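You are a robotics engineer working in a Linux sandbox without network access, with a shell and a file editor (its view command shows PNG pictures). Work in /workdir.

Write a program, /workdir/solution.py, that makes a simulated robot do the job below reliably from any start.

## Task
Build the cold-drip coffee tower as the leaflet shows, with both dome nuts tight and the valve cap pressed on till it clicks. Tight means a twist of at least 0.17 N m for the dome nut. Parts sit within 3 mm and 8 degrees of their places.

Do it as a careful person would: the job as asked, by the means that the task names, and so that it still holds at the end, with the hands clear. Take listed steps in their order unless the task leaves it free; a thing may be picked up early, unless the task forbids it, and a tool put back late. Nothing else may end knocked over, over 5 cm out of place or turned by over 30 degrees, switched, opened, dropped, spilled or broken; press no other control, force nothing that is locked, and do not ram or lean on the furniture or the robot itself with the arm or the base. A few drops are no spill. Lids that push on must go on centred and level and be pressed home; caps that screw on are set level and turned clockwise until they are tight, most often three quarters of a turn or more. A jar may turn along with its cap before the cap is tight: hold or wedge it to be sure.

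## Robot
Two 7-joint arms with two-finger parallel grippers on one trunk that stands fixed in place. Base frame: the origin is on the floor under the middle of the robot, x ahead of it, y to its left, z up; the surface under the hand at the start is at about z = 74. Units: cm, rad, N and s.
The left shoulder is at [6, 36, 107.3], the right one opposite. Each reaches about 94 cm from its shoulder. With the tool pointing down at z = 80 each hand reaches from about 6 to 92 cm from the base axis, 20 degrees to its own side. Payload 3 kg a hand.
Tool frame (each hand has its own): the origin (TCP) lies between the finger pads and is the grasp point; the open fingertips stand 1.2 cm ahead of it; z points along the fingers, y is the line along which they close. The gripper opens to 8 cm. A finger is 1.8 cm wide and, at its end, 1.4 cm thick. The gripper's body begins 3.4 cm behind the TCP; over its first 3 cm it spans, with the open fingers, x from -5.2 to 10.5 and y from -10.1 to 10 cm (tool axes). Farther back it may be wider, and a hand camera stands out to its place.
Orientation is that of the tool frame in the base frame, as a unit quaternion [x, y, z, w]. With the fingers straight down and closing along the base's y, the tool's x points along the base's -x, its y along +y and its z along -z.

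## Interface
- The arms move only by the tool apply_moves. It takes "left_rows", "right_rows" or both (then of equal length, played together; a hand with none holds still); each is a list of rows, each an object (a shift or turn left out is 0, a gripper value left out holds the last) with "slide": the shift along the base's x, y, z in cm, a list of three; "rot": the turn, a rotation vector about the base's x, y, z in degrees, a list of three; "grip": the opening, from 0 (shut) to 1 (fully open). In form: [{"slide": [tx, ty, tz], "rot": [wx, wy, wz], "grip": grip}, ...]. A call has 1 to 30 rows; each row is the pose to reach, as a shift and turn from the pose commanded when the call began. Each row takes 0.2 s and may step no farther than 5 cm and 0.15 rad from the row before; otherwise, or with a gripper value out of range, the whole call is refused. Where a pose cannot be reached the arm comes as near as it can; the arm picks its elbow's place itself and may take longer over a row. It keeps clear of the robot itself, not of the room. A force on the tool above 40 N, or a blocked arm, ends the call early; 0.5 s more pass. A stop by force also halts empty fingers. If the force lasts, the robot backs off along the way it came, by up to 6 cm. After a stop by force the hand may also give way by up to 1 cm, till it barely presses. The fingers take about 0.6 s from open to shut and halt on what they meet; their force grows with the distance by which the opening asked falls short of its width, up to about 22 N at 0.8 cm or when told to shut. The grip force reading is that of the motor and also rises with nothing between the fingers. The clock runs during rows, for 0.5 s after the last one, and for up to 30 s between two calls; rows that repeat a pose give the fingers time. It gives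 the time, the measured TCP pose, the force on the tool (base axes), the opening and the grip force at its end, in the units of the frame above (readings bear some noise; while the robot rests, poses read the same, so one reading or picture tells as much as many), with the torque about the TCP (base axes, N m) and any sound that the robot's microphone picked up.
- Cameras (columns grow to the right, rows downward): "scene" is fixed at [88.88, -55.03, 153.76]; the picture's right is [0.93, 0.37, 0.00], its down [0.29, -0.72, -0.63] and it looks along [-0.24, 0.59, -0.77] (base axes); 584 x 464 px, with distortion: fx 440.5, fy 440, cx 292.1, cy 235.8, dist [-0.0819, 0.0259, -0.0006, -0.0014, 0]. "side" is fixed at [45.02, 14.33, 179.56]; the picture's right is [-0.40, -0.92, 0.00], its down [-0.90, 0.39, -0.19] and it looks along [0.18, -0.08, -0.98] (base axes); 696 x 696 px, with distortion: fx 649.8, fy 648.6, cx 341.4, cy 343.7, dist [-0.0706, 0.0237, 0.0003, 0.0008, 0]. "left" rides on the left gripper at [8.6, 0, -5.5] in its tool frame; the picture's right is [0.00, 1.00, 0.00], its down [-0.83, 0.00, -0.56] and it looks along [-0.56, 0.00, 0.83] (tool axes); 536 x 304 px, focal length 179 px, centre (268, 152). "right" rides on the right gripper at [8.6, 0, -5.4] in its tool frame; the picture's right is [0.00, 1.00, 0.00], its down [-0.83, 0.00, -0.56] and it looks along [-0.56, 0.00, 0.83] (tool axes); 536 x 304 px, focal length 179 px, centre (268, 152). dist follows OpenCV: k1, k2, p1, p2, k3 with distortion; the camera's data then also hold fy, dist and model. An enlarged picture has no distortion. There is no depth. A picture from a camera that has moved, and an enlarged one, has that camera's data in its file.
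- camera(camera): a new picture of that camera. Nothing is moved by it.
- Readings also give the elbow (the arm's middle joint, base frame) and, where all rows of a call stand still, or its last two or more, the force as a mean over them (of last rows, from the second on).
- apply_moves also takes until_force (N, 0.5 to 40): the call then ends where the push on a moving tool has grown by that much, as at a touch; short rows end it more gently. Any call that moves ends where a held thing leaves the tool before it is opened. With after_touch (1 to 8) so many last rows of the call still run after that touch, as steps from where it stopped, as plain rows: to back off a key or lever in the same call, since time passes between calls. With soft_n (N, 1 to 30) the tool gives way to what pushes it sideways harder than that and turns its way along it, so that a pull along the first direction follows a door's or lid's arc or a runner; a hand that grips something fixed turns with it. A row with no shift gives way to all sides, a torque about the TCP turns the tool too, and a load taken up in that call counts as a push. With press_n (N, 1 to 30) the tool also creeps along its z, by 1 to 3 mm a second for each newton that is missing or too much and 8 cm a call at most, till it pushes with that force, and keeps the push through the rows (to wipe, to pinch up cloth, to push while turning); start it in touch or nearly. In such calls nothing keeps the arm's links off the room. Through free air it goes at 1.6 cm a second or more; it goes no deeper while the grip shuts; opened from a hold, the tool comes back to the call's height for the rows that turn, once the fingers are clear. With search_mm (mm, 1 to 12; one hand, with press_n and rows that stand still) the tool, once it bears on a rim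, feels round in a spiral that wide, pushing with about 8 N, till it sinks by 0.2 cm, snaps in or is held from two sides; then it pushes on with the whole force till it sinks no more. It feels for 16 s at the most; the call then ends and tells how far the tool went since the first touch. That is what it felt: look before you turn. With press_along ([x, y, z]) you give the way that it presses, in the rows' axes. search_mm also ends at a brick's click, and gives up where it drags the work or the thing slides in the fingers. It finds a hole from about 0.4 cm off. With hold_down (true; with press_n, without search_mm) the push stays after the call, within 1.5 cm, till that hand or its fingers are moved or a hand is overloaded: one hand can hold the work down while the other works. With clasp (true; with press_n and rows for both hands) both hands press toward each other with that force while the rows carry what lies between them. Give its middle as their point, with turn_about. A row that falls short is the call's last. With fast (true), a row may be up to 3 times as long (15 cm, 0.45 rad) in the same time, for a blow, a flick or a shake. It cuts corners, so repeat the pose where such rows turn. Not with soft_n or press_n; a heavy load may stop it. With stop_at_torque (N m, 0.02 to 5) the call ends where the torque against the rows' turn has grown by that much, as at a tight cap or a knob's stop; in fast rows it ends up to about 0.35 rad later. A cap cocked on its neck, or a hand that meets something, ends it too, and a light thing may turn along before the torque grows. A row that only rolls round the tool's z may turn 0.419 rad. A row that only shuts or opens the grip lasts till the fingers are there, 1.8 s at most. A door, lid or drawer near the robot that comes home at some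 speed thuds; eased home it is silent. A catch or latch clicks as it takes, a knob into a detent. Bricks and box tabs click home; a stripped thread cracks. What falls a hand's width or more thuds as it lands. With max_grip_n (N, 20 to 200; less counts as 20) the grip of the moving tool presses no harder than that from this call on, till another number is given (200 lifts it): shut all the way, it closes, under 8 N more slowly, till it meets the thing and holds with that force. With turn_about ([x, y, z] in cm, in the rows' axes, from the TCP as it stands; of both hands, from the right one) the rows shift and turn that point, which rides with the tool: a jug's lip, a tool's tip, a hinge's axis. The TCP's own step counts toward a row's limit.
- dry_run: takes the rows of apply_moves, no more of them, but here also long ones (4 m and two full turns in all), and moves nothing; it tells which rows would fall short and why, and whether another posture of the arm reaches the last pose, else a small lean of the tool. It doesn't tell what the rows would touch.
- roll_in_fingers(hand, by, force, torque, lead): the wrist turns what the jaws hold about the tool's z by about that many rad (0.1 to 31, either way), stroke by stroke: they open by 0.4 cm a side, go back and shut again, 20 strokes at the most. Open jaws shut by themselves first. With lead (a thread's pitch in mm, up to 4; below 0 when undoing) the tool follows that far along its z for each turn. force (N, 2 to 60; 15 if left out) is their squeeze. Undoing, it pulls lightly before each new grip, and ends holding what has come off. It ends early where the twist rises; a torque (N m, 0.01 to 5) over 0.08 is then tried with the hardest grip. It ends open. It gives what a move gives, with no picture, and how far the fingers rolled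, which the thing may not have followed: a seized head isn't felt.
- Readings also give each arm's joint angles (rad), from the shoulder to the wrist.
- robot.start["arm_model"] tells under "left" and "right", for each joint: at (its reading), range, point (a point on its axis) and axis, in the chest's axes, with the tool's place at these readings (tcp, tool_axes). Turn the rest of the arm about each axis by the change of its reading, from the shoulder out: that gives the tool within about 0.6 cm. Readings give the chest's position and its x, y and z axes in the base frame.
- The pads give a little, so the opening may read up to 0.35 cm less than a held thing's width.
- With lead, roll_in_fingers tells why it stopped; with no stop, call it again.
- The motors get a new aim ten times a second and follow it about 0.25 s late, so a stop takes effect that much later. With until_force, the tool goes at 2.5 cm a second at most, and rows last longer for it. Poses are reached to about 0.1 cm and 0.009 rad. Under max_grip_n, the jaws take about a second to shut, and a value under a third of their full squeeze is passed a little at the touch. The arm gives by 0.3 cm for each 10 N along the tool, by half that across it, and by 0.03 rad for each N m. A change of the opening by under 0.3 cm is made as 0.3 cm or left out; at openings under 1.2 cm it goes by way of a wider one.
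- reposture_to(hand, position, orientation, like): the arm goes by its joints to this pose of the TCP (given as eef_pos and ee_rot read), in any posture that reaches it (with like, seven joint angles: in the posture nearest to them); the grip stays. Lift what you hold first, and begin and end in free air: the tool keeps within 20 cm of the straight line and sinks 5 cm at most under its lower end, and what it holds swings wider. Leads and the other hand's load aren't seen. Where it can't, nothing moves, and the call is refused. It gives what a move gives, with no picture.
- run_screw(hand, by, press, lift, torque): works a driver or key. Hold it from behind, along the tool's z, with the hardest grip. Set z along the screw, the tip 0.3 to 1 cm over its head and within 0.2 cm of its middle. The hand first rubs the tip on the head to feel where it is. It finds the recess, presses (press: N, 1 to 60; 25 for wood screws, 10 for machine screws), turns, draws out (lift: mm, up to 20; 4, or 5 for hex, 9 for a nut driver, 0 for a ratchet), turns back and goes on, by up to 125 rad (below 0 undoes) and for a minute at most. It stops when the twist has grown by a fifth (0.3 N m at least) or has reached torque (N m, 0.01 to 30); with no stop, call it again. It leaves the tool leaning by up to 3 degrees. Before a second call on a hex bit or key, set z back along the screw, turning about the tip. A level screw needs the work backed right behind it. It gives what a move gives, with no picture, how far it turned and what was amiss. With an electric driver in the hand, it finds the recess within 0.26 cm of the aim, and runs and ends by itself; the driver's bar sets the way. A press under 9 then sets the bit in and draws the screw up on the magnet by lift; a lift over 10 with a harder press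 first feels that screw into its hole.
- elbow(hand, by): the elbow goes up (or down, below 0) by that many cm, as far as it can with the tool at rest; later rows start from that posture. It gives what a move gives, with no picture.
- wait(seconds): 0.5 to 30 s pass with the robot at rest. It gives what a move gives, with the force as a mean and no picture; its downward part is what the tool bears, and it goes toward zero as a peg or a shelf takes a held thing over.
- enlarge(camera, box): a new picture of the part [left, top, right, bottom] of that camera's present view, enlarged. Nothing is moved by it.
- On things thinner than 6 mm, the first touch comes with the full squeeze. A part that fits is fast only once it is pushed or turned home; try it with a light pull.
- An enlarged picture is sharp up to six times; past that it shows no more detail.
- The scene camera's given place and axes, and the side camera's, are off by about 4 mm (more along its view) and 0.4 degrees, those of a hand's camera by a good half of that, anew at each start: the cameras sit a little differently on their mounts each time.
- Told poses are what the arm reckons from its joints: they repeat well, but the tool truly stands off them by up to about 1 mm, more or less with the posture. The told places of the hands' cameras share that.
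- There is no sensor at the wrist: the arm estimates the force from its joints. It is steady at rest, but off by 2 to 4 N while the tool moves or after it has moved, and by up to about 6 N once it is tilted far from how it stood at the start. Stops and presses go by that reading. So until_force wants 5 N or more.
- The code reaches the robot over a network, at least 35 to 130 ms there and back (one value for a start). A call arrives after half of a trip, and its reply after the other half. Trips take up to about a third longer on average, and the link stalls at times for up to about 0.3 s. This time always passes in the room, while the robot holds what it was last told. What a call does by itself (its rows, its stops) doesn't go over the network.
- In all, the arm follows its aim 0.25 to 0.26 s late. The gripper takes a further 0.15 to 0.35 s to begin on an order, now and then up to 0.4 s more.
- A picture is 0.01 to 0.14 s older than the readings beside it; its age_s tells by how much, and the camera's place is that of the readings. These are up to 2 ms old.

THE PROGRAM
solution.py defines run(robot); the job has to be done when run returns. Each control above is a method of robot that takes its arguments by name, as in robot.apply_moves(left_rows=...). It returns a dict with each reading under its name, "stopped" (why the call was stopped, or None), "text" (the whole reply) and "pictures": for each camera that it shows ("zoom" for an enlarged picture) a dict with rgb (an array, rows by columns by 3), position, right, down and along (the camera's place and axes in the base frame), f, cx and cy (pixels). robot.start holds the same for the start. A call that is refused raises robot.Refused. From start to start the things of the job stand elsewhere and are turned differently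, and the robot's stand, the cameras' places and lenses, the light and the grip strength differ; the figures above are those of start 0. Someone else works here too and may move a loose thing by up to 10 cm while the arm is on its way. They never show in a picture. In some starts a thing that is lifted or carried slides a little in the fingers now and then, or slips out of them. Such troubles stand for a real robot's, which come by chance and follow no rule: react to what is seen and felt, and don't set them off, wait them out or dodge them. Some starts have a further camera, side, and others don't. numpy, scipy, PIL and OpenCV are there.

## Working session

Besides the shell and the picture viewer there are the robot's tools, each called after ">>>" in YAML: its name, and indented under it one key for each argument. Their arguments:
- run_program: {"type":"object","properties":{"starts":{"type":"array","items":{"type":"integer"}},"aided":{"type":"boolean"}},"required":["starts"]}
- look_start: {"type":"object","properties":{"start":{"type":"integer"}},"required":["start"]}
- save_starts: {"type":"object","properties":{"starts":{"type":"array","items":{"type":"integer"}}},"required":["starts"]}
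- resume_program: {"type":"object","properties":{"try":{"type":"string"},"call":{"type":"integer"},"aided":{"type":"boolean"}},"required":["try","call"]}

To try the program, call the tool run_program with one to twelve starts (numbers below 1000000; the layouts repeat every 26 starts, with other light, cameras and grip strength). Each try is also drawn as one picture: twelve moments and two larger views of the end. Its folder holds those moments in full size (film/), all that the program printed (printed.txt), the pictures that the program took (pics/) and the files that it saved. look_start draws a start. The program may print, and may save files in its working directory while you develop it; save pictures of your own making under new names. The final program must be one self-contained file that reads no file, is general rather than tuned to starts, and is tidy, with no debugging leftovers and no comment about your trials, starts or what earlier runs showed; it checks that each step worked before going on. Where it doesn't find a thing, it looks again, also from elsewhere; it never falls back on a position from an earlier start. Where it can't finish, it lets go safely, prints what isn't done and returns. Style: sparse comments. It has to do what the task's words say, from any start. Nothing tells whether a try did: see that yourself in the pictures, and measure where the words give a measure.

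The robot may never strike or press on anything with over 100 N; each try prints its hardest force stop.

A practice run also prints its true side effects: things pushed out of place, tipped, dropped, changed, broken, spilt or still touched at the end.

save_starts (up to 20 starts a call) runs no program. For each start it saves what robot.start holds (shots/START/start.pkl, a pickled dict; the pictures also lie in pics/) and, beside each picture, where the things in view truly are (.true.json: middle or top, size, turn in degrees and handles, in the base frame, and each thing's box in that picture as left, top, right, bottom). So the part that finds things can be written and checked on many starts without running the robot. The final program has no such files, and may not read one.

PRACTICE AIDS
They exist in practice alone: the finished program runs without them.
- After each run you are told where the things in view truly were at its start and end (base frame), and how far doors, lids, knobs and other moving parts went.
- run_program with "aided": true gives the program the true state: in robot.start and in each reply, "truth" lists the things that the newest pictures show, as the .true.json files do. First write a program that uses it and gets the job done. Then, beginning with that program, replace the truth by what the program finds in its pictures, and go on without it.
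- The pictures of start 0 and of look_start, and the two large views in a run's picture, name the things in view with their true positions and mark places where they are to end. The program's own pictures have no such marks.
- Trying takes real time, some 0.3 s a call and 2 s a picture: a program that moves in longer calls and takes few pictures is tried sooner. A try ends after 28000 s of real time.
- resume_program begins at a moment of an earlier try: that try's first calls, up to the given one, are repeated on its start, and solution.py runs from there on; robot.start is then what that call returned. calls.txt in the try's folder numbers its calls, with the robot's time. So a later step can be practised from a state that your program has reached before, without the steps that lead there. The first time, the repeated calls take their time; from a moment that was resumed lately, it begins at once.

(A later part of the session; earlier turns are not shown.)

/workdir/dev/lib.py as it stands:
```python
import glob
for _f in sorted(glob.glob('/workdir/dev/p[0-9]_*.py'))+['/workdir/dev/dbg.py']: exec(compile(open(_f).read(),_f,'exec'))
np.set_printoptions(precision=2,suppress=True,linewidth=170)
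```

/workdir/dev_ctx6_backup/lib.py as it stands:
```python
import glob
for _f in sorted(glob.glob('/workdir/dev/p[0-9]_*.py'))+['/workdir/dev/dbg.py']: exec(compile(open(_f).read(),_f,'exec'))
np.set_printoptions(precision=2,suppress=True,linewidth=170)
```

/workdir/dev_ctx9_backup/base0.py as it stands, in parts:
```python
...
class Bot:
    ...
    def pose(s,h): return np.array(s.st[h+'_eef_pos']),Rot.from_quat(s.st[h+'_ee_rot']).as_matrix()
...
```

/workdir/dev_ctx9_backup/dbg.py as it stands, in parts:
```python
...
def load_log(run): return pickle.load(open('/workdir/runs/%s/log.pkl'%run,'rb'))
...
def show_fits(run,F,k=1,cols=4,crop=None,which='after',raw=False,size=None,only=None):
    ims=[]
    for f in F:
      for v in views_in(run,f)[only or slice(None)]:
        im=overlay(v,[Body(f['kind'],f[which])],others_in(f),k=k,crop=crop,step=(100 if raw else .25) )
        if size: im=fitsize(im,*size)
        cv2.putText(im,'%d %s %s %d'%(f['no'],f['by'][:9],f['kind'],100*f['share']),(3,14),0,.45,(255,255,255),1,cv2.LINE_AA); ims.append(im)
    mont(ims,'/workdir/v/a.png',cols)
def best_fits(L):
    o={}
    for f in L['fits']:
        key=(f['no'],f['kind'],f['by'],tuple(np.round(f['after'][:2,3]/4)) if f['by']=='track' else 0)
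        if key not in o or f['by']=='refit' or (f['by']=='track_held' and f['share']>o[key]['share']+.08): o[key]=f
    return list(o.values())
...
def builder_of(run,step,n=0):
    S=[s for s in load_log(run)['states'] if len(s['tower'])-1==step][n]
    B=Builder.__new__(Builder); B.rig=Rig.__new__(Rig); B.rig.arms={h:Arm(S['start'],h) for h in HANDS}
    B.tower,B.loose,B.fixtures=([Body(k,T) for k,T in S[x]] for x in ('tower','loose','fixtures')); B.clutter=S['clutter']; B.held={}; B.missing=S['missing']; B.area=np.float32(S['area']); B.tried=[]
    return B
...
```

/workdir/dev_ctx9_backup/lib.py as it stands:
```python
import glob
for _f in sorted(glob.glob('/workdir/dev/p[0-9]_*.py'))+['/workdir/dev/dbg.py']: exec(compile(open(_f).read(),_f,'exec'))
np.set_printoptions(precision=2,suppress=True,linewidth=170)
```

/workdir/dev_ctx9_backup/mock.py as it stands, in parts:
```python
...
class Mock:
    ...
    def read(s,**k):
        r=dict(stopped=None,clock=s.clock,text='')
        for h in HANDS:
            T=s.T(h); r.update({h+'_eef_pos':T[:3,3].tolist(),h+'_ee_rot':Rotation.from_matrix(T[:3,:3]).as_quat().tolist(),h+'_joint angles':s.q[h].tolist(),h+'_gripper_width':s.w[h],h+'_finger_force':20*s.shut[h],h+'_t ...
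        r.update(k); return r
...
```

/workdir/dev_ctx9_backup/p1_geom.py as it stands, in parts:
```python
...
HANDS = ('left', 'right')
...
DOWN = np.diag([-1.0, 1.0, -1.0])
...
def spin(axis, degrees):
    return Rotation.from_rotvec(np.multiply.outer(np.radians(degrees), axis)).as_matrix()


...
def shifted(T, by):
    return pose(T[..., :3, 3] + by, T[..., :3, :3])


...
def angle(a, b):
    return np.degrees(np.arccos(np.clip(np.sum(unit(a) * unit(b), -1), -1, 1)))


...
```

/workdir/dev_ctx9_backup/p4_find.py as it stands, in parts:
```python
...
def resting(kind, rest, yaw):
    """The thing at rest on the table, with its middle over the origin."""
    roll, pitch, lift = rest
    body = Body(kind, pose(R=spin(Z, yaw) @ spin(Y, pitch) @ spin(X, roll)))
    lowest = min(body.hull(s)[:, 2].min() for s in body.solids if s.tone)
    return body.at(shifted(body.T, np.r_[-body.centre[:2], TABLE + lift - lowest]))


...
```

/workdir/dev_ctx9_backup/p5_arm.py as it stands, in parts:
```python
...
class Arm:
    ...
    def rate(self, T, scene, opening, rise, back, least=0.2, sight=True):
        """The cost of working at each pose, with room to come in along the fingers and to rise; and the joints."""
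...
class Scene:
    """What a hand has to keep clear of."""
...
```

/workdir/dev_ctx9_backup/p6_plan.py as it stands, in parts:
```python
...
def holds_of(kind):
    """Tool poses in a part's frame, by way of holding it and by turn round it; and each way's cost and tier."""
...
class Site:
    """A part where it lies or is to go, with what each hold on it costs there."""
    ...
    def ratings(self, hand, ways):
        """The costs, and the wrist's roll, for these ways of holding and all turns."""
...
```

```bash
cd /workdir && cat dev/p3_view.py; sed -n 1,149p dev/p1_geom.py | grep -n "^def \|^class \|^[A-Z_, ]* = " | cut -c1-170
```

```text
# ---------------------------------------------------------------- pictures

def sample(image, uv):
    flat = np.ascontiguousarray(uv, np.float32).reshape(-1, 2)
    rows = np.vstack([flat, np.zeros((1024 - len(flat) % 1024, 2), np.float32)]).reshape(-1, 1024, 2)
    values = cv2.remap(image, rows, None, cv2.INTER_LINEAR)
    return values.reshape((-1,) + image.shape[2:])[:len(flat)].reshape(uv.shape[:-1] + image.shape[2:])


def blur(image, sigma):
    return cv2.GaussianBlur(image, (0, 0), sigma)


def mosaic(wide, tiles):
    """Joins enlarged pictures, each brought to the exposure of the wide one."""
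    (h, w), k = tiles[0]['rgb'].shape[:2], wide['f'] / tiles[0]['f']
    cx, cy = (max(tile[c] for tile in tiles) for c in ('cx', 'cy'))
    corners = [(round(cx - tile['cx']), round(cy - tile['cy'])) for tile in tiles]
    rgb = np.zeros((max(v for _, v in corners) + h, max(u for u, _ in corners) + w, 3), np.float32)
    for tile, (u, v) in zip(tiles, corners):
        to_wide = np.array([[k, 0, wide['cx'] - k * tile['cx']], [0, k, wide['cy'] - k * tile['cy']]])
        same = cv2.warpAffine(wide['rgb'], to_wide, (w, h), flags=cv2.WARP_INVERSE_MAP | cv2.INTER_LINEAR)
        rgb[v:v + h, u:u + w] = tile['rgb'] * np.median((same + 1.0) / (tile['rgb'] + 1.0), (0, 1))
    return dict(tiles[0], rgb=rgb, cx=cx, cy=cy)


# Mean and spread of each material's colour, against that of the wooden table.
TONES = {
    'table': ((-0.08, 0.01, 0.0), (0.22, 0.07, 0.09)),
    'white': ((0.1, -0.3, 0.55), (0.45, 0.15, 0.18)),
    'grain': ((-0.15, -0.19, 0.38), (0.25, 0.09, 0.12)),
    'glass': ((-0.22, -0.2, 0.38), (0.2, 0.12, 0.2)),
    'black': ((-0.9, -0.28, 0.58), (0.35, 0.15, 0.25)),
    'dark': ((-0.95, 0.2, 0.15), (0.4, 0.18, 0.3)),
    'oak': ((-0.45, 0.2, 0.0), (0.3, 0.1, 0.13)),
    'brass': ((-0.4, 0.26, -0.85), (0.4, 0.2, 0.35)),
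    'green': ((-0.65, -0.42, 0.2), (0.3, 0.14, 0.17)),
    'blue': ((-0.6, -0.62, 1.1), (0.3, 0.22, 0.3)),
    'red': ((-0.75, 0.45, 0.1), (0.35, 0.25, 0.35)),
}
WOOD = np.array([0.56, -0.83], np.float32)
LEVELS = np.float32(4096)


def likeness(image, mean, spread):
    return np.exp(np.square(image - np.float32(mean)) @ (-0.5 / np.square(np.float32(spread))))


class View:
    """A picture as log brightness and two log colour ratios, with its camera."""

    def __init__(self, picture, mount=np.eye(4), screens=()):
        red, green, blue = np.moveaxis(np.log(picture['rgb'].astype(np.float32) + 16), 2, 0)
        self.image = np.int16(LEVELS * np.dstack([green, 2 * (red - green), 2 * (blue - green)]))
        self.told = pose(picture['position'], np.array([picture[k] for k in ('right', 'down', 'along')]).T)
        self.T = self.told @ mount
        self.f, self.centre = picture['f'], np.array([picture['cx'], picture['cy']]) - 0.5
        self.size = np.array(self.image.shape[1::-1])
        self.screens, self.slack, self.cache = screens, np.zeros((0, 6)), {}

    @property
    def eye(self):
        return self.T[:3, 3]

    def project(self, points):
        local = (points - self.eye) @ self.T[:3, :3]
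        return self.centre + self.f * local[..., :2] / np.maximum(local[..., 2:], 1e-3)

    def shows(self, uv, margin=3):
        return np.all((uv > margin) & (uv < self.size - 1 - margin), -1)

    def scale(self, point):
        return self.f / max((point - self.eye) @ self.T[:3, 2], 1e-3)

    def on_plane(self, uv, z):
        rays = np.insert((uv - self.centre) / self.f, 2, 1, -1) @ self.T[:3, :3].T
        return self.eye + rays * (z - self.eye[2]) / np.minimum(rays[..., 2:], -1e-3)

    def smooth(self, sigma):
        if sigma not in self.cache:
            self.cache[sigma] = blur(self.image, sigma)
        return self.cache[sigma]

    def tone(self, name):
        """How much each pixel looks like that material rather than like the table, from 0 to 255."""
        if name not in self.cache:
            small = cv2.resize(self.image, None, fx=1 / 8, fy=1 / 8, interpolation=cv2.INTER_AREA) / LEVELS
            weight = likeness(small[..., 1:], WOOD, (0.12, 0.12))[..., None] + 1e-6
            table = overall = np.sum(small * weight, (0, 1)) / weight.sum()
            for _ in range(4):
                weight = likeness(small - table, (0.1, 0, 0), (0.3, 0.09, 0.12))[..., None]
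                table = (blur(small * weight, self.f / 70) + 0.03 * overall) / (
                    blur(weight, self.f / 70)[..., None] + 0.03)
            even = blur(self.image, 1.4) / LEVELS - cv2.resize(table, tuple(self.size))
            rival = likeness(even, *TONES['table']) + 0.06
            for tone, colour in TONES.items():
                like = likeness(even, *colour)
                self.cache[tone] = np.uint8(255 * like / (like + rival))
        return self.cache[name]

    def cover(self, bodies):
        """For each pixel, the height of the topmost of these bodies there."""
        heights = np.zeros(self.size[::-1], np.float32)
        hulls = [(body.hull(replace(s, z0=z, z1=min(z + 3.5, s.z1)), grow=0.1), body)
                 for body in [*bodies, *self.screens] for s in body.solids for z in np.arange(s.z0, s.z1, 3.5)]
        for points, body in sorted(hulls, key=lambda pair: pair[0][:, 2].max()):
            if ((points - self.eye) @ self.T[:3, 2]).min() > 1:
                outline = cv2.convexHull(np.round(self.project(points)).astype(np.int32))
                cv2.fillConvexPoly(heights, outline, 0.0 if body.kind == 'leaflet' else points[:, 2].max())
        return heights

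    def edges(self, body, others, step):
        """The body's edges that this picture shows, with their pixels and normals in the picture."""
        points, out, tone, outline = body.edges(self.eye, step)
        uv = self.project(points)
        keep = self.shows(uv)
        for other, grow in [(o, -0.04) for o in others] + [(o, 0.15) for o in self.screens]:
            keep &= ~other.hides(self.eye, points, grow)
        along = np.cross(out, unit(points - self.eye))
        tangent = unit(self.project(points + 0.01 * along) - uv)
        normal = tangent[:, ::-1] * (1, -1)
        normal *= np.sign(np.sum(normal * (self.project(points + 0.01 * out) - uv), 1, keepdims=True))
        return points[keep], uv[keep], normal[keep], tone[keep], outline[keep]

    def slopes(self, uv, normal, reach, sigma):
        """Strength of the colour change along each normal, pixel by pixel."""
        steps = np.arange(-reach - 1, reach + 2)
        line = uv[:, None] + steps[:, None] * normal[:, None]
        side = 1.5 * normal[:, None, ::-1] * (1, -1)
        values = sum(sample(self.smooth(sigma), np.clip(line + k * side, 0, self.size - 1)) / (3 * LEVELS)
                     for k in (-1, 0, 1))
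        return np.linalg.norm(values[:, 2:] - values[:, :-2], axis=2) * sigma


def nearest_edges(slopes, guess, width):
    """Per line: where the most telling edge near the guess lies, and how far to trust it."""
    reach = slopes.shape[1] // 2
    steps = np.arange(1 - reach, reach)
    left, middle, right = slopes[:, :-2], slopes[:, 1:-1], slopes[:, 2:]
    strength = middle ** 2 / (middle ** 2 + 0.09 ** 2) * ((middle >= left) & (middle > right))
    where = steps + 0.5 * (left - right) / np.minimum(left - 2 * middle + right, -1e-6)
    trust = strength * np.exp(-0.5 * ((where - guess[:, None]) / width[:, None]) ** 2)
    best = np.arange(len(slopes)), np.argmax(trust * (1 + middle), 1)
    return where[best], trust[best]


def pixel_rates(view, points, normal, motions):
    """How far edge points move along their normals for each motion (turn, shift about the origin)."""
    moved = points[None] + 1e-3 * (np.cross(motions[:, None, :3], points[None]) + motions[:, None, 3:])
    return 1e3 * np.sum((view.project(moved) - view.project(points)) * normal, 2).T


def motions_at(point, turns=(), shifts=()):
    """Small motions, each one standard deviation long: turns in degrees about the point, and shifts."""
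    return np.array([np.r_[np.radians(w), np.cross(point, np.radians(w))] for w in turns]
                    + [np.r_[0, 0, 0, d] for d in shifts])


def moved_by(T, motion):
    steps = 8
    step = pose(motion[3:] / steps + np.cross(motion[:3], motion[3:]) / (2 * steps ** 2),
                Rotation.from_rotvec(motion[:3] / steps).as_matrix())
    return np.linalg.matrix_power(step, steps) @ T


def solve_edges(rates, slopes, scale, start, reach):
    """Robust fit of the motions to the edges; the motions count in standard deviations."""
    step = np.zeros(rates.shape[1])
    for width in np.geomspace(reach, 0.035, 7):
        width = np.maximum(width * scale, 0.8)
        where, trust = nearest_edges(slopes, rates @ step, width)
        weight = trust / np.maximum(0.12 * scale, 1.5 * width) ** 2
        normal = rates.T @ (rates * weight[:, None]) + np.eye(len(step))
        step = np.linalg.solve(normal, rates.T @ (weight * where) - start)
    return step, trust


def fit(body, views, others, motions, reach=0.25):
    """Moves the body till its edges lie on those in the pictures. Gives the share of them that does."""
    views = [copy(view) for view in views]
    slack = np.vstack([np.zeros((0, 6))] + [view.slack for view in views])
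    total, share = np.zeros(len(motions) + len(slack)), 0.0
    for reach in (reach, min(reach, 0.12)):
        rows = []
        for view in views:
            scale = view.scale(body.centre)
            points, uv, normal, _, _ = view.edges(body, others, 0.2)
            if len(points):
                rates = pixel_rates(view, points, normal, np.vstack([motions, slack * view.slack.any()]))
                rows.append((rates, view.slopes(uv, normal, 30, 1.4 if scale > 25 else 0.9), np.full(len(uv), scale)))
        if not rows:
            return 0.0
        step, trust = solve_edges(*(np.concatenate(part) for part in zip(*rows)), total, reach)
        total, share = total + step, trust.mean()
        body.T = moved_by(body.T, step[:len(motions)] @ motions)
        for view in views:
            view.T = moved_by(view.T, -step[len(motions):] @ slack * view.slack.any())
    return share


def best_fit(body, guesses, views, others, motions, reach, handicaps=0.06):
    """Fits the body from where it is thought to be and from other poses, which have to do better."""
    tries = [body.at(T) for T in [body.T] + guesses]
    shares = np.array([fit(seen, views, others, motions, reach) for seen in tries])
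    best = np.argmax(shares - np.r_[0, np.broadcast_to(handicaps, len(guesses))])
    body.T = tries[best].T
    return shares[best]


def calibrate(base, views, others):
    """Finds how a camera sits on its mount from views of the base."""
    mount, total = np.eye(4), np.zeros(9)
    own = motions_at(np.zeros(3), 0.1 * np.eye(3), 0.08 * np.eye(3))
    motions = motions_at(base.centre, [Z], [0.6 * X, 0.6 * Y])
    for reach in (0.5, 0.25, 0.1):
        rows = []
        for view in views:
            view.T, scale = view.told @ mount, view.scale(base.centre)
            points, uv, normal, _, _ = view.edges(base, others, 0.3)
            turns, shifts = own[:, :3] @ view.T[:3, :3].T, own[:, 3:] @ view.T[:3, :3].T
            both = np.vstack([motions, -np.c_[turns, shifts + np.cross(view.eye, turns)]])
            rows.append((pixel_rates(view, points, normal, both), view.slopes(uv, normal, 30, 0.9),
                         np.full(len(points), scale)))
        step, trust = solve_edges(*(np.concatenate(part) for part in zip(*rows)), total, reach)
        total += step
        base.T, mount = moved_by(base.T, step[:3] @ motions), mount @ moved_by(np.eye(4), step[3:] @ own)
    return mount, trust.mean()
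14:TABLE = 74.0
15:HANDS = ('left', 'right')
16:X, Y, Z = np.eye(3)
17:DOWN = np.diag([-1.0, 1.0, -1.0])
18:CAMERA_AT, CAMERA_AXIS = np.array([8.6, 0, -5.5]), np.array([-0.562, 0, 0.827])
21:class Trouble(Exception):
27:def unit(v):
31:def spin(axis, degrees):
35:def pose(p=(0, 0, 0), R=np.eye(3)):
36:    T = np.zeros(np.broadcast_shapes(np.shape(p)[:-1], np.shape(R)[:-2]) + (4, 4))
41:def inverse(T):
42:    R = np.swapaxes(T[..., :3, :3], -1, -2)
46:def carry(T, points):
51:def shifted(T, by):
55:def lifted(T, z):
59:def turned(T, R, about):
63:def rotvec(R):
67:def difference(A, B):
72:def between(A, B, share):
77:def angle(a, b):
81:def yaw_of(T):
86:class Solid:
144:def block(a, b, z0, z1, tone, edges='tbs', r=0.0, **more):
148:def disc(r, z0, z1, tone, edges='tbs', **more):
```

```bash
cd /workdir && export OMP_NUM_THREADS=1 OPENBLAS_NUM_THREADS=1 && cat > /tmp/a.py <<'E'
exec(open('/workdir/dev/lib.py').read())
run='031_start86'; L=load_log(run)
F=[f for f in L['fits'] if f['kind']=='nut']
for f in F: print(f['no'],f['by'],round(f['share'],2))
F=[f for f in best_fits(L) if f['kind']=='nut']
show_fits(run,F,k=2,cols=4,crop=40,size=(380,300))
E
python3 /tmp/a.py | tr '\n' ';'
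```

```text
685 refit 0.76;685 refit 0.76;758 refit 0.77;758 refit 0.77;767 track_held 0.63;819 refit 0.2;819 refit 0.22;845 refit 0.55;845 refit 0.57;850 refit 0.59;850 refit 0.6;861 track_held 0.36;879 track_held 0.37;881 track_held 0.42;962 refit 0.33;962 refit 0.31;
```

View /workdir/v/a.png

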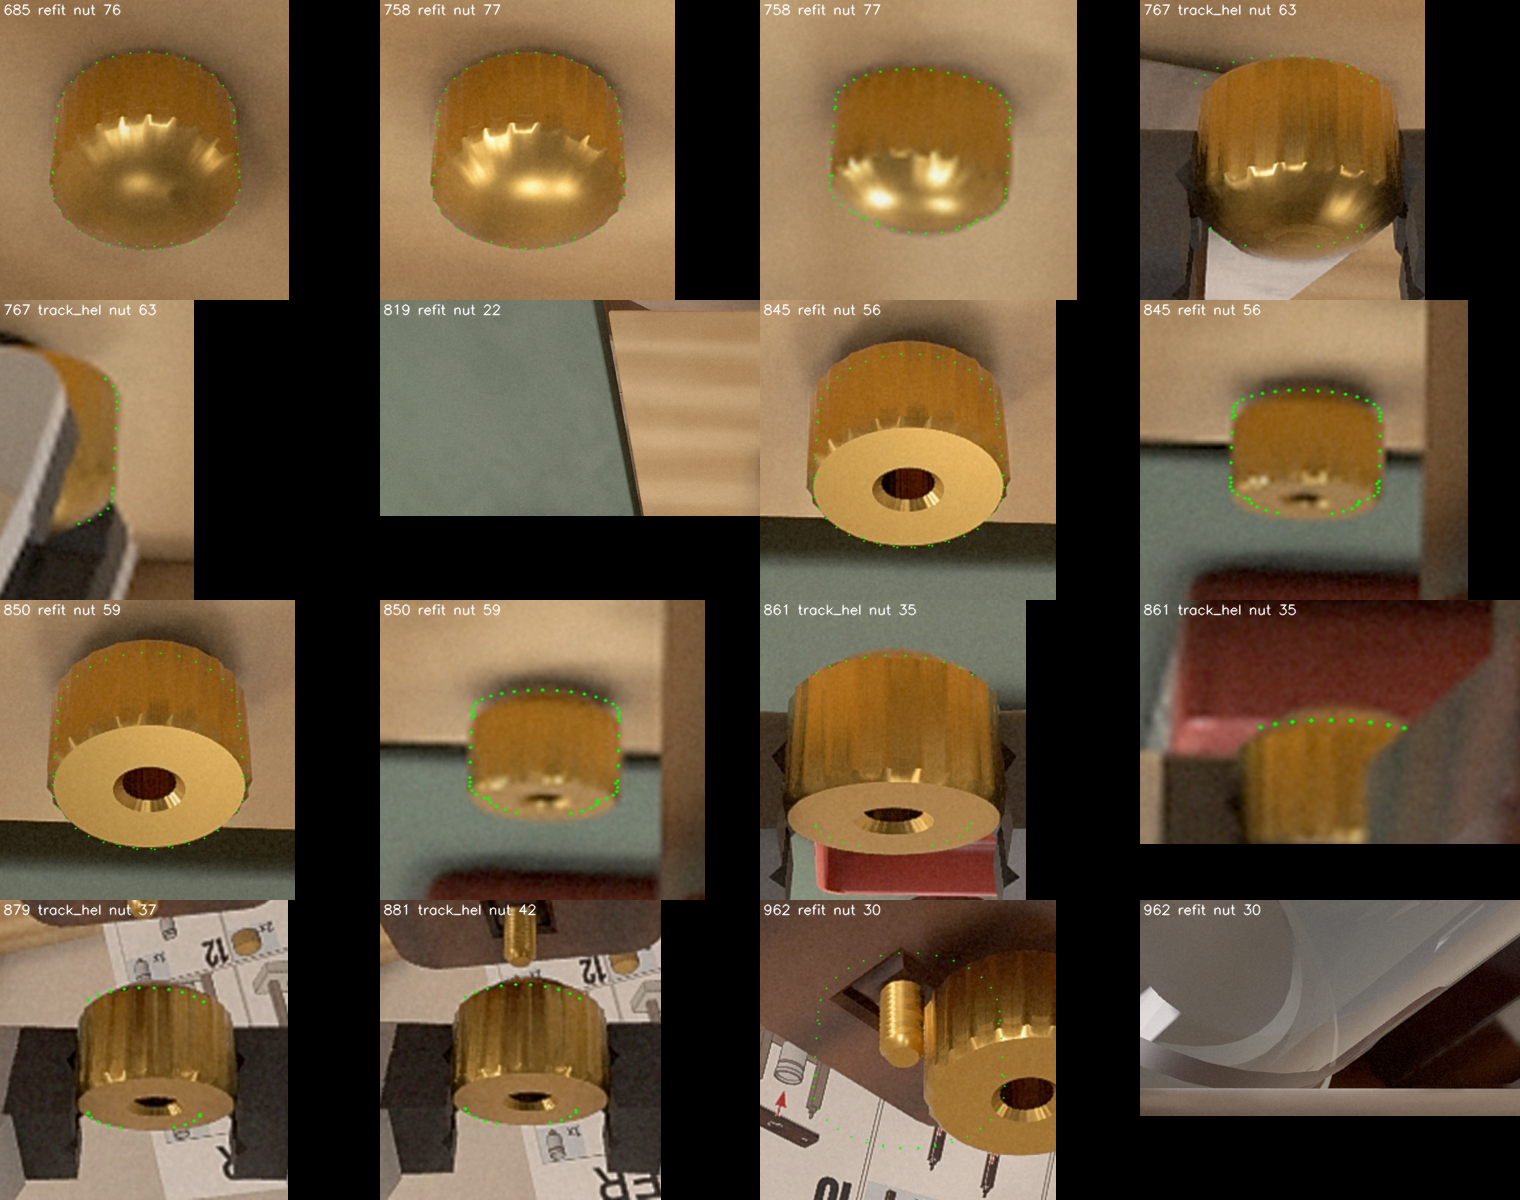

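```bash
cd /workdir && export OMP_NUM_THREADS=1 OPENBLAS_NUM_THREADS=1 && cp -r dev /tmp/dev_tmp && rm -rf dev_ctx10_backup && mkdir dev_ctx10_backup && cp dev/p[0-9]_*.py dev_ctx10_backup/ && cat dev/mk.py && cat dev/x_drop.py | head -60 && cat > /tmp/a.py <<'E'
exec(open('/workdir/dev/lib.py').read())
B=builder_of('031_start86',12); arms=B.rig.arms
for x,y,z in product((42,52,62),(0,),(92,102,114,124)):
    row=[]
    for h in HANDS:
        a=arms[h]
        for yaw in (0,25):
            R=np.array([spin(Z,a.side*yaw)@spin(X,-90*a.side)@spin(Z,r)@DOWN for r in range(0,360,30)])
            T=pose((x,y,z),R); c,q=a.rate(T,Scene([]),4,0,6,sight=False)
            row.append(h[0]+str(yaw)+' '+''.join('.' if not np.isfinite(v) else str(min(int(3*(v-6.8)),9)) for v in c))
    print(x,y,z,row,T[0,:3,2].round(1))
E
python3 /tmp/a.py
```

```text
"""mk.py [final] | [stop=N] [try=NNN_startS step=K]"""
import sys,glob,pickle,base64,zlib,numpy as np
a=dict((x.split('=')+[''])[:2] for x in sys.argv[1:])
src=''.join(open(f).read() for f in sorted(glob.glob('/workdir/dev/p[0-9]_*.py')))
if 'final' not in a:
    st=''
    if 'try' in a:
        S=[s for s in pickle.load(open('/workdir/runs/%s/log.pkl'%a['try'],'rb'))['states'] if len(s['tower'])-1==int(a['step'])][int(a.get('n',0))]
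        S=dict(S)
        for n in ('tower','loose','fixtures'): S[n]=[(k,T.tolist()) for k,T in S[n]]
        S['mounts']={h:m.tolist() for h,m in S['mounts'].items()}; c=np.uint8(np.minimum(S['clutter'],12)*20); S['clutter']=(c.tobytes(),c.shape)
        st=base64.b64encode(zlib.compress(pickle.dumps(S))).decode(); print('resume call',S['call'])
    src+='\n_INJECT=%s'%a.get('inject',0)+'\n_STOP_AT=%s\n_STATE=%r\n_MAX_TROUBLES=%s\n'%(a.get('stop',99),st,a.get('troubles',3))+open('/workdir/dev/hooks.py').read()
    if 'x' in a: src+=open('/workdir/dev/x_%s.py'%a['x']).read()
open('/workdir/solution.py','w').write(src); compile(src,'solution.py','exec')

_GROUPS = ((0, 2, 4, 6, 11, 15), (1, 8, 5, 14, 16, 10), (3, 7, 9, 12, 13))
def _drops(self):
    self.survey(); _dump(self); rig = self.rig; out = []
    dice = np.random.default_rng(int(self.tower[0].T[0, 3] * 1000))
    for group in _GROUPS:
        events = []
        for step in group:
            try:
                tower = self.tower + [self.place_of(k) for k in range(step)]
                part, ways, goal = self.plan(step, tower, self.loose)
                if not ways or price(ways) > 12: _log('skip', part.kind); continue
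                way = ways[0]; hand = way.hand; grip = GRIPS[part.kind]; origin = part.centre
                self.pick(part, way)
                balls = np.vstack([hand_balls(rig.width(hand)), np.insert(part.at(inverse(self.held[hand][1])).skin(), 3, 0, 1)])
                scene = self.scene(hand); scene.bodies = scene.bodies + tower[1:]
                route = rig.arms[hand].route(rig.joints(hand), rig.tool(hand), shifted(way.end, (grip.depth + HOVER) * Z) @ self.held[hand][1], scene, balls)
                n = int(dice.integers(6, 10)); path = densely(rig.tool(hand), route, 4.5, eased=True)[:n]
                rows = [{'slide': s.tolist(), 'rot': np.degrees(t).tolist(), **({'grip': min((grip.width + 1) / 8, 1)} if k >= len(path) - 3 else {})} for k, (s, t) in enumerate(zip(*difference(rig.tool(hand), path)))]
                rig.call('apply_moves', **{hand + '_rows': rows})
                at = self.in_hands()[0]; self.held.pop(hand)
                _log('DROP', part.kind, origin, at.centre); events.append((part.kind, origin, at.T))
                rig.move(hand, shifted(rig.tool(hand), 4 * Z)); self.park(hand)
            except Trouble as t:
                for h in list(self.held): self.held.pop(h)
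                try: self.let_go()
                except Trouble: pass
        first = _L['calls']; views = self.photograph(np.zeros(2))
        truth = {}
        for v in views['left'] + views['right']:
            for t in v.truth or []: truth[t['name'], tuple(np.round(t['centre'], 0))] = t
        out.append(dict(events=events, first=first, truth=list(truth.values()), known=[(b.kind, b.T) for b in self.bodies()], screens=[[b.args for b in v.screens] for v in views['left'] + views['right']]))
        _pk.dump(out, open('drops.pkl', 'wb'))
        self.recheck(views['left'] + views['right'])
Builder.build = _drops
@_wrap(Rig, 'panorama')
def _(old, self, hand):
    v = old(self, hand); v.truth = self.now.get('truth'); return v
42 0 92 ['l0 00000...3000', 'l25 3333.....333', 'r0 00003...0000', 'r25 3333.....333'] [ 0.4  0.9 -0. ]
42 0 102 ['l0 11111...1111', 'l25 4444....4444', 'r0 11111...1111', 'r25 44444....444'] [ 0.4  0.9 -0. ]
42 0 114 ['l0 11111..21111', 'l25 3333....3333', 'r0 111112..1111', 'r25 33333....333'] [ 0.4  0.9 -0. ]
42 0 124 ['l0 00000..00000', 'l25 1111...21111', 'r0 000000..0000', 'r25 111112...111'] [ 0.4  0.9 -0. ]
52 0 92 ['l0 00000...1000', 'l25 0000.....000', 'r0 00001...0000', 'r25 0000.....000'] [ 0.4  0.9 -0. ]
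52 0 102 ['l0 00000...0000', 'l25 0000....2000', 'r0 00000...0000', 'r25 00002....000'] [ 0.4  0.9 -0. ]
52 0 114 ['l0 00000..20000', 'l25 0000...40000', 'r0 000002..0000', 'r25 000004...000'] [ 0.4  0.9 -0. ]
52 0 124 ['l0 00000..00000', 'l25 0000...10000', 'r0 000000..0000', 'r25 000001...000'] [ 0.4  0.9 -0. ]
62 0 92 ['l0 00000..30000', 'l25 0000.....000', 'r0 000003..0000', 'r25 0000.....000'] [ 0.4  0.9 -0. ]
62 0 102 ['l0 00000..30000', 'l25 0000....3000', 'r0 000003..0000', 'r25 00003....000'] [ 0.4  0.9 -0. ]
62 0 114 ['l0 00000..10000', 'l25 0000..2.0000', 'r0 000001..0000', 'r25 00000.2..000'] [ 0.4  0.9 -0. ]
62 0 124 ['l0 00000..00000', 'l25 0000...10000', 'r0 000000..0000', 'r25 000001...000'] [ 0.4  0.9 -0. ]
```

```bash
cd /workdir && export OMP_NUM_THREADS=1 OPENBLAS_NUM_THREADS=1 && cat dev/ed.py && cat > /tmp/a.py <<'E'
exec(open('/workdir/dev/lib.py').read())
B=builder_of('031_start86',12); arms=B.rig.arms
for kind in ('nut','cap','lid','funnel','sieve','flask'):
    b=resting(kind,(0,180,0),0); b.T=shifted(b.T,(55,-20,0)); H,own,tiers=holds_of(kind); ways=np.arange(len(H)); t=time.time()
    c=Site(arms,b,Scene([])).ratings('right',ways)[0]+own[:,None]
    print(kind,len(H),'%.1fs'%(time.time()-t),[(round(c[k].min(),1),H[k,0,:3,3].round(2).tolist(),int(angle(H[k,0,:3,2],-Z))) for k in np.argsort(c.min(1))[:4]])
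E
python3 /tmp/a.py | sed 's/np.float64//g'
```

```text
import re
def sub(f,a,b):
    f='/workdir/dev/'+[g for g in __import__('os').listdir('/workdir/dev') if g.startswith(f)][0]
    s=open(f).read(); assert s.count(a)>=1,(f,a); open(f,'w').write(s.replace(a,b))
def span(f,a,b,new):
    f='/workdir/dev/'+[g for g in __import__('os').listdir('/workdir/dev') if g.startswith(f)][0]
    s=open(f).read(); i=s.index(a); j=s.index(b,i) if b else len(s); open(f,'w').write(s[:i]+new+s[j:])
nut 613 0.3s [((1.3), [0.0, 0.0, -0.06], 179), ((1.4), [0.0, 0.0, 0.24], 179), ((1.6), [0.0, 0.0, -0.36], 179), ((1.7), [0.0, 0.0, 0.14], 179)]
cap 736 0.3s [((1.4), [0.0, 0.0, -0.1], 179), ((1.4), [0.0, 0.0, 0.2], 179), ((1.6), [0.0, 0.0, -0.4], 179), ((1.7), [0.0, 0.0, 0.1], 179)]
lid 527 0.0s [((3.0), [0.0, 0.0, 0.3], 179), ((5.3), [0.0, 0.0, 0.0], 134), ((inf), [0.0, 0.0, 1.8], 75), ((inf), [0.39, 0.0, 1.9], 75)]
funnel 488 0.0s [((inf), [0.0, 0.0, 1.6], 0), ((inf), [0.0, 0.0, 1.6], 10), ((inf), [0.0, 0.0, 1.6], 10), ((inf), [0.0, 0.0, 1.6], 20)]
sieve 547 0.0s [((5.5), [0.0, 0.0, -0.1], 134), ((inf), [0.28, 0.0, 1.42], 134), ((inf), [0.57, 0.0, 1.13], 134), ((inf), [0.0, 0.0, 1.7], 149)]
flask 529 0.6s [((0.6), [0.0, 0.0, 3.0], 179), ((0.7), [0.0, 0.0, 2.1], 179), ((0.8), [0.0, 0.0, 1.2], 179), ((1.0), [0.0, 0.0, 2.6], 179)]
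```

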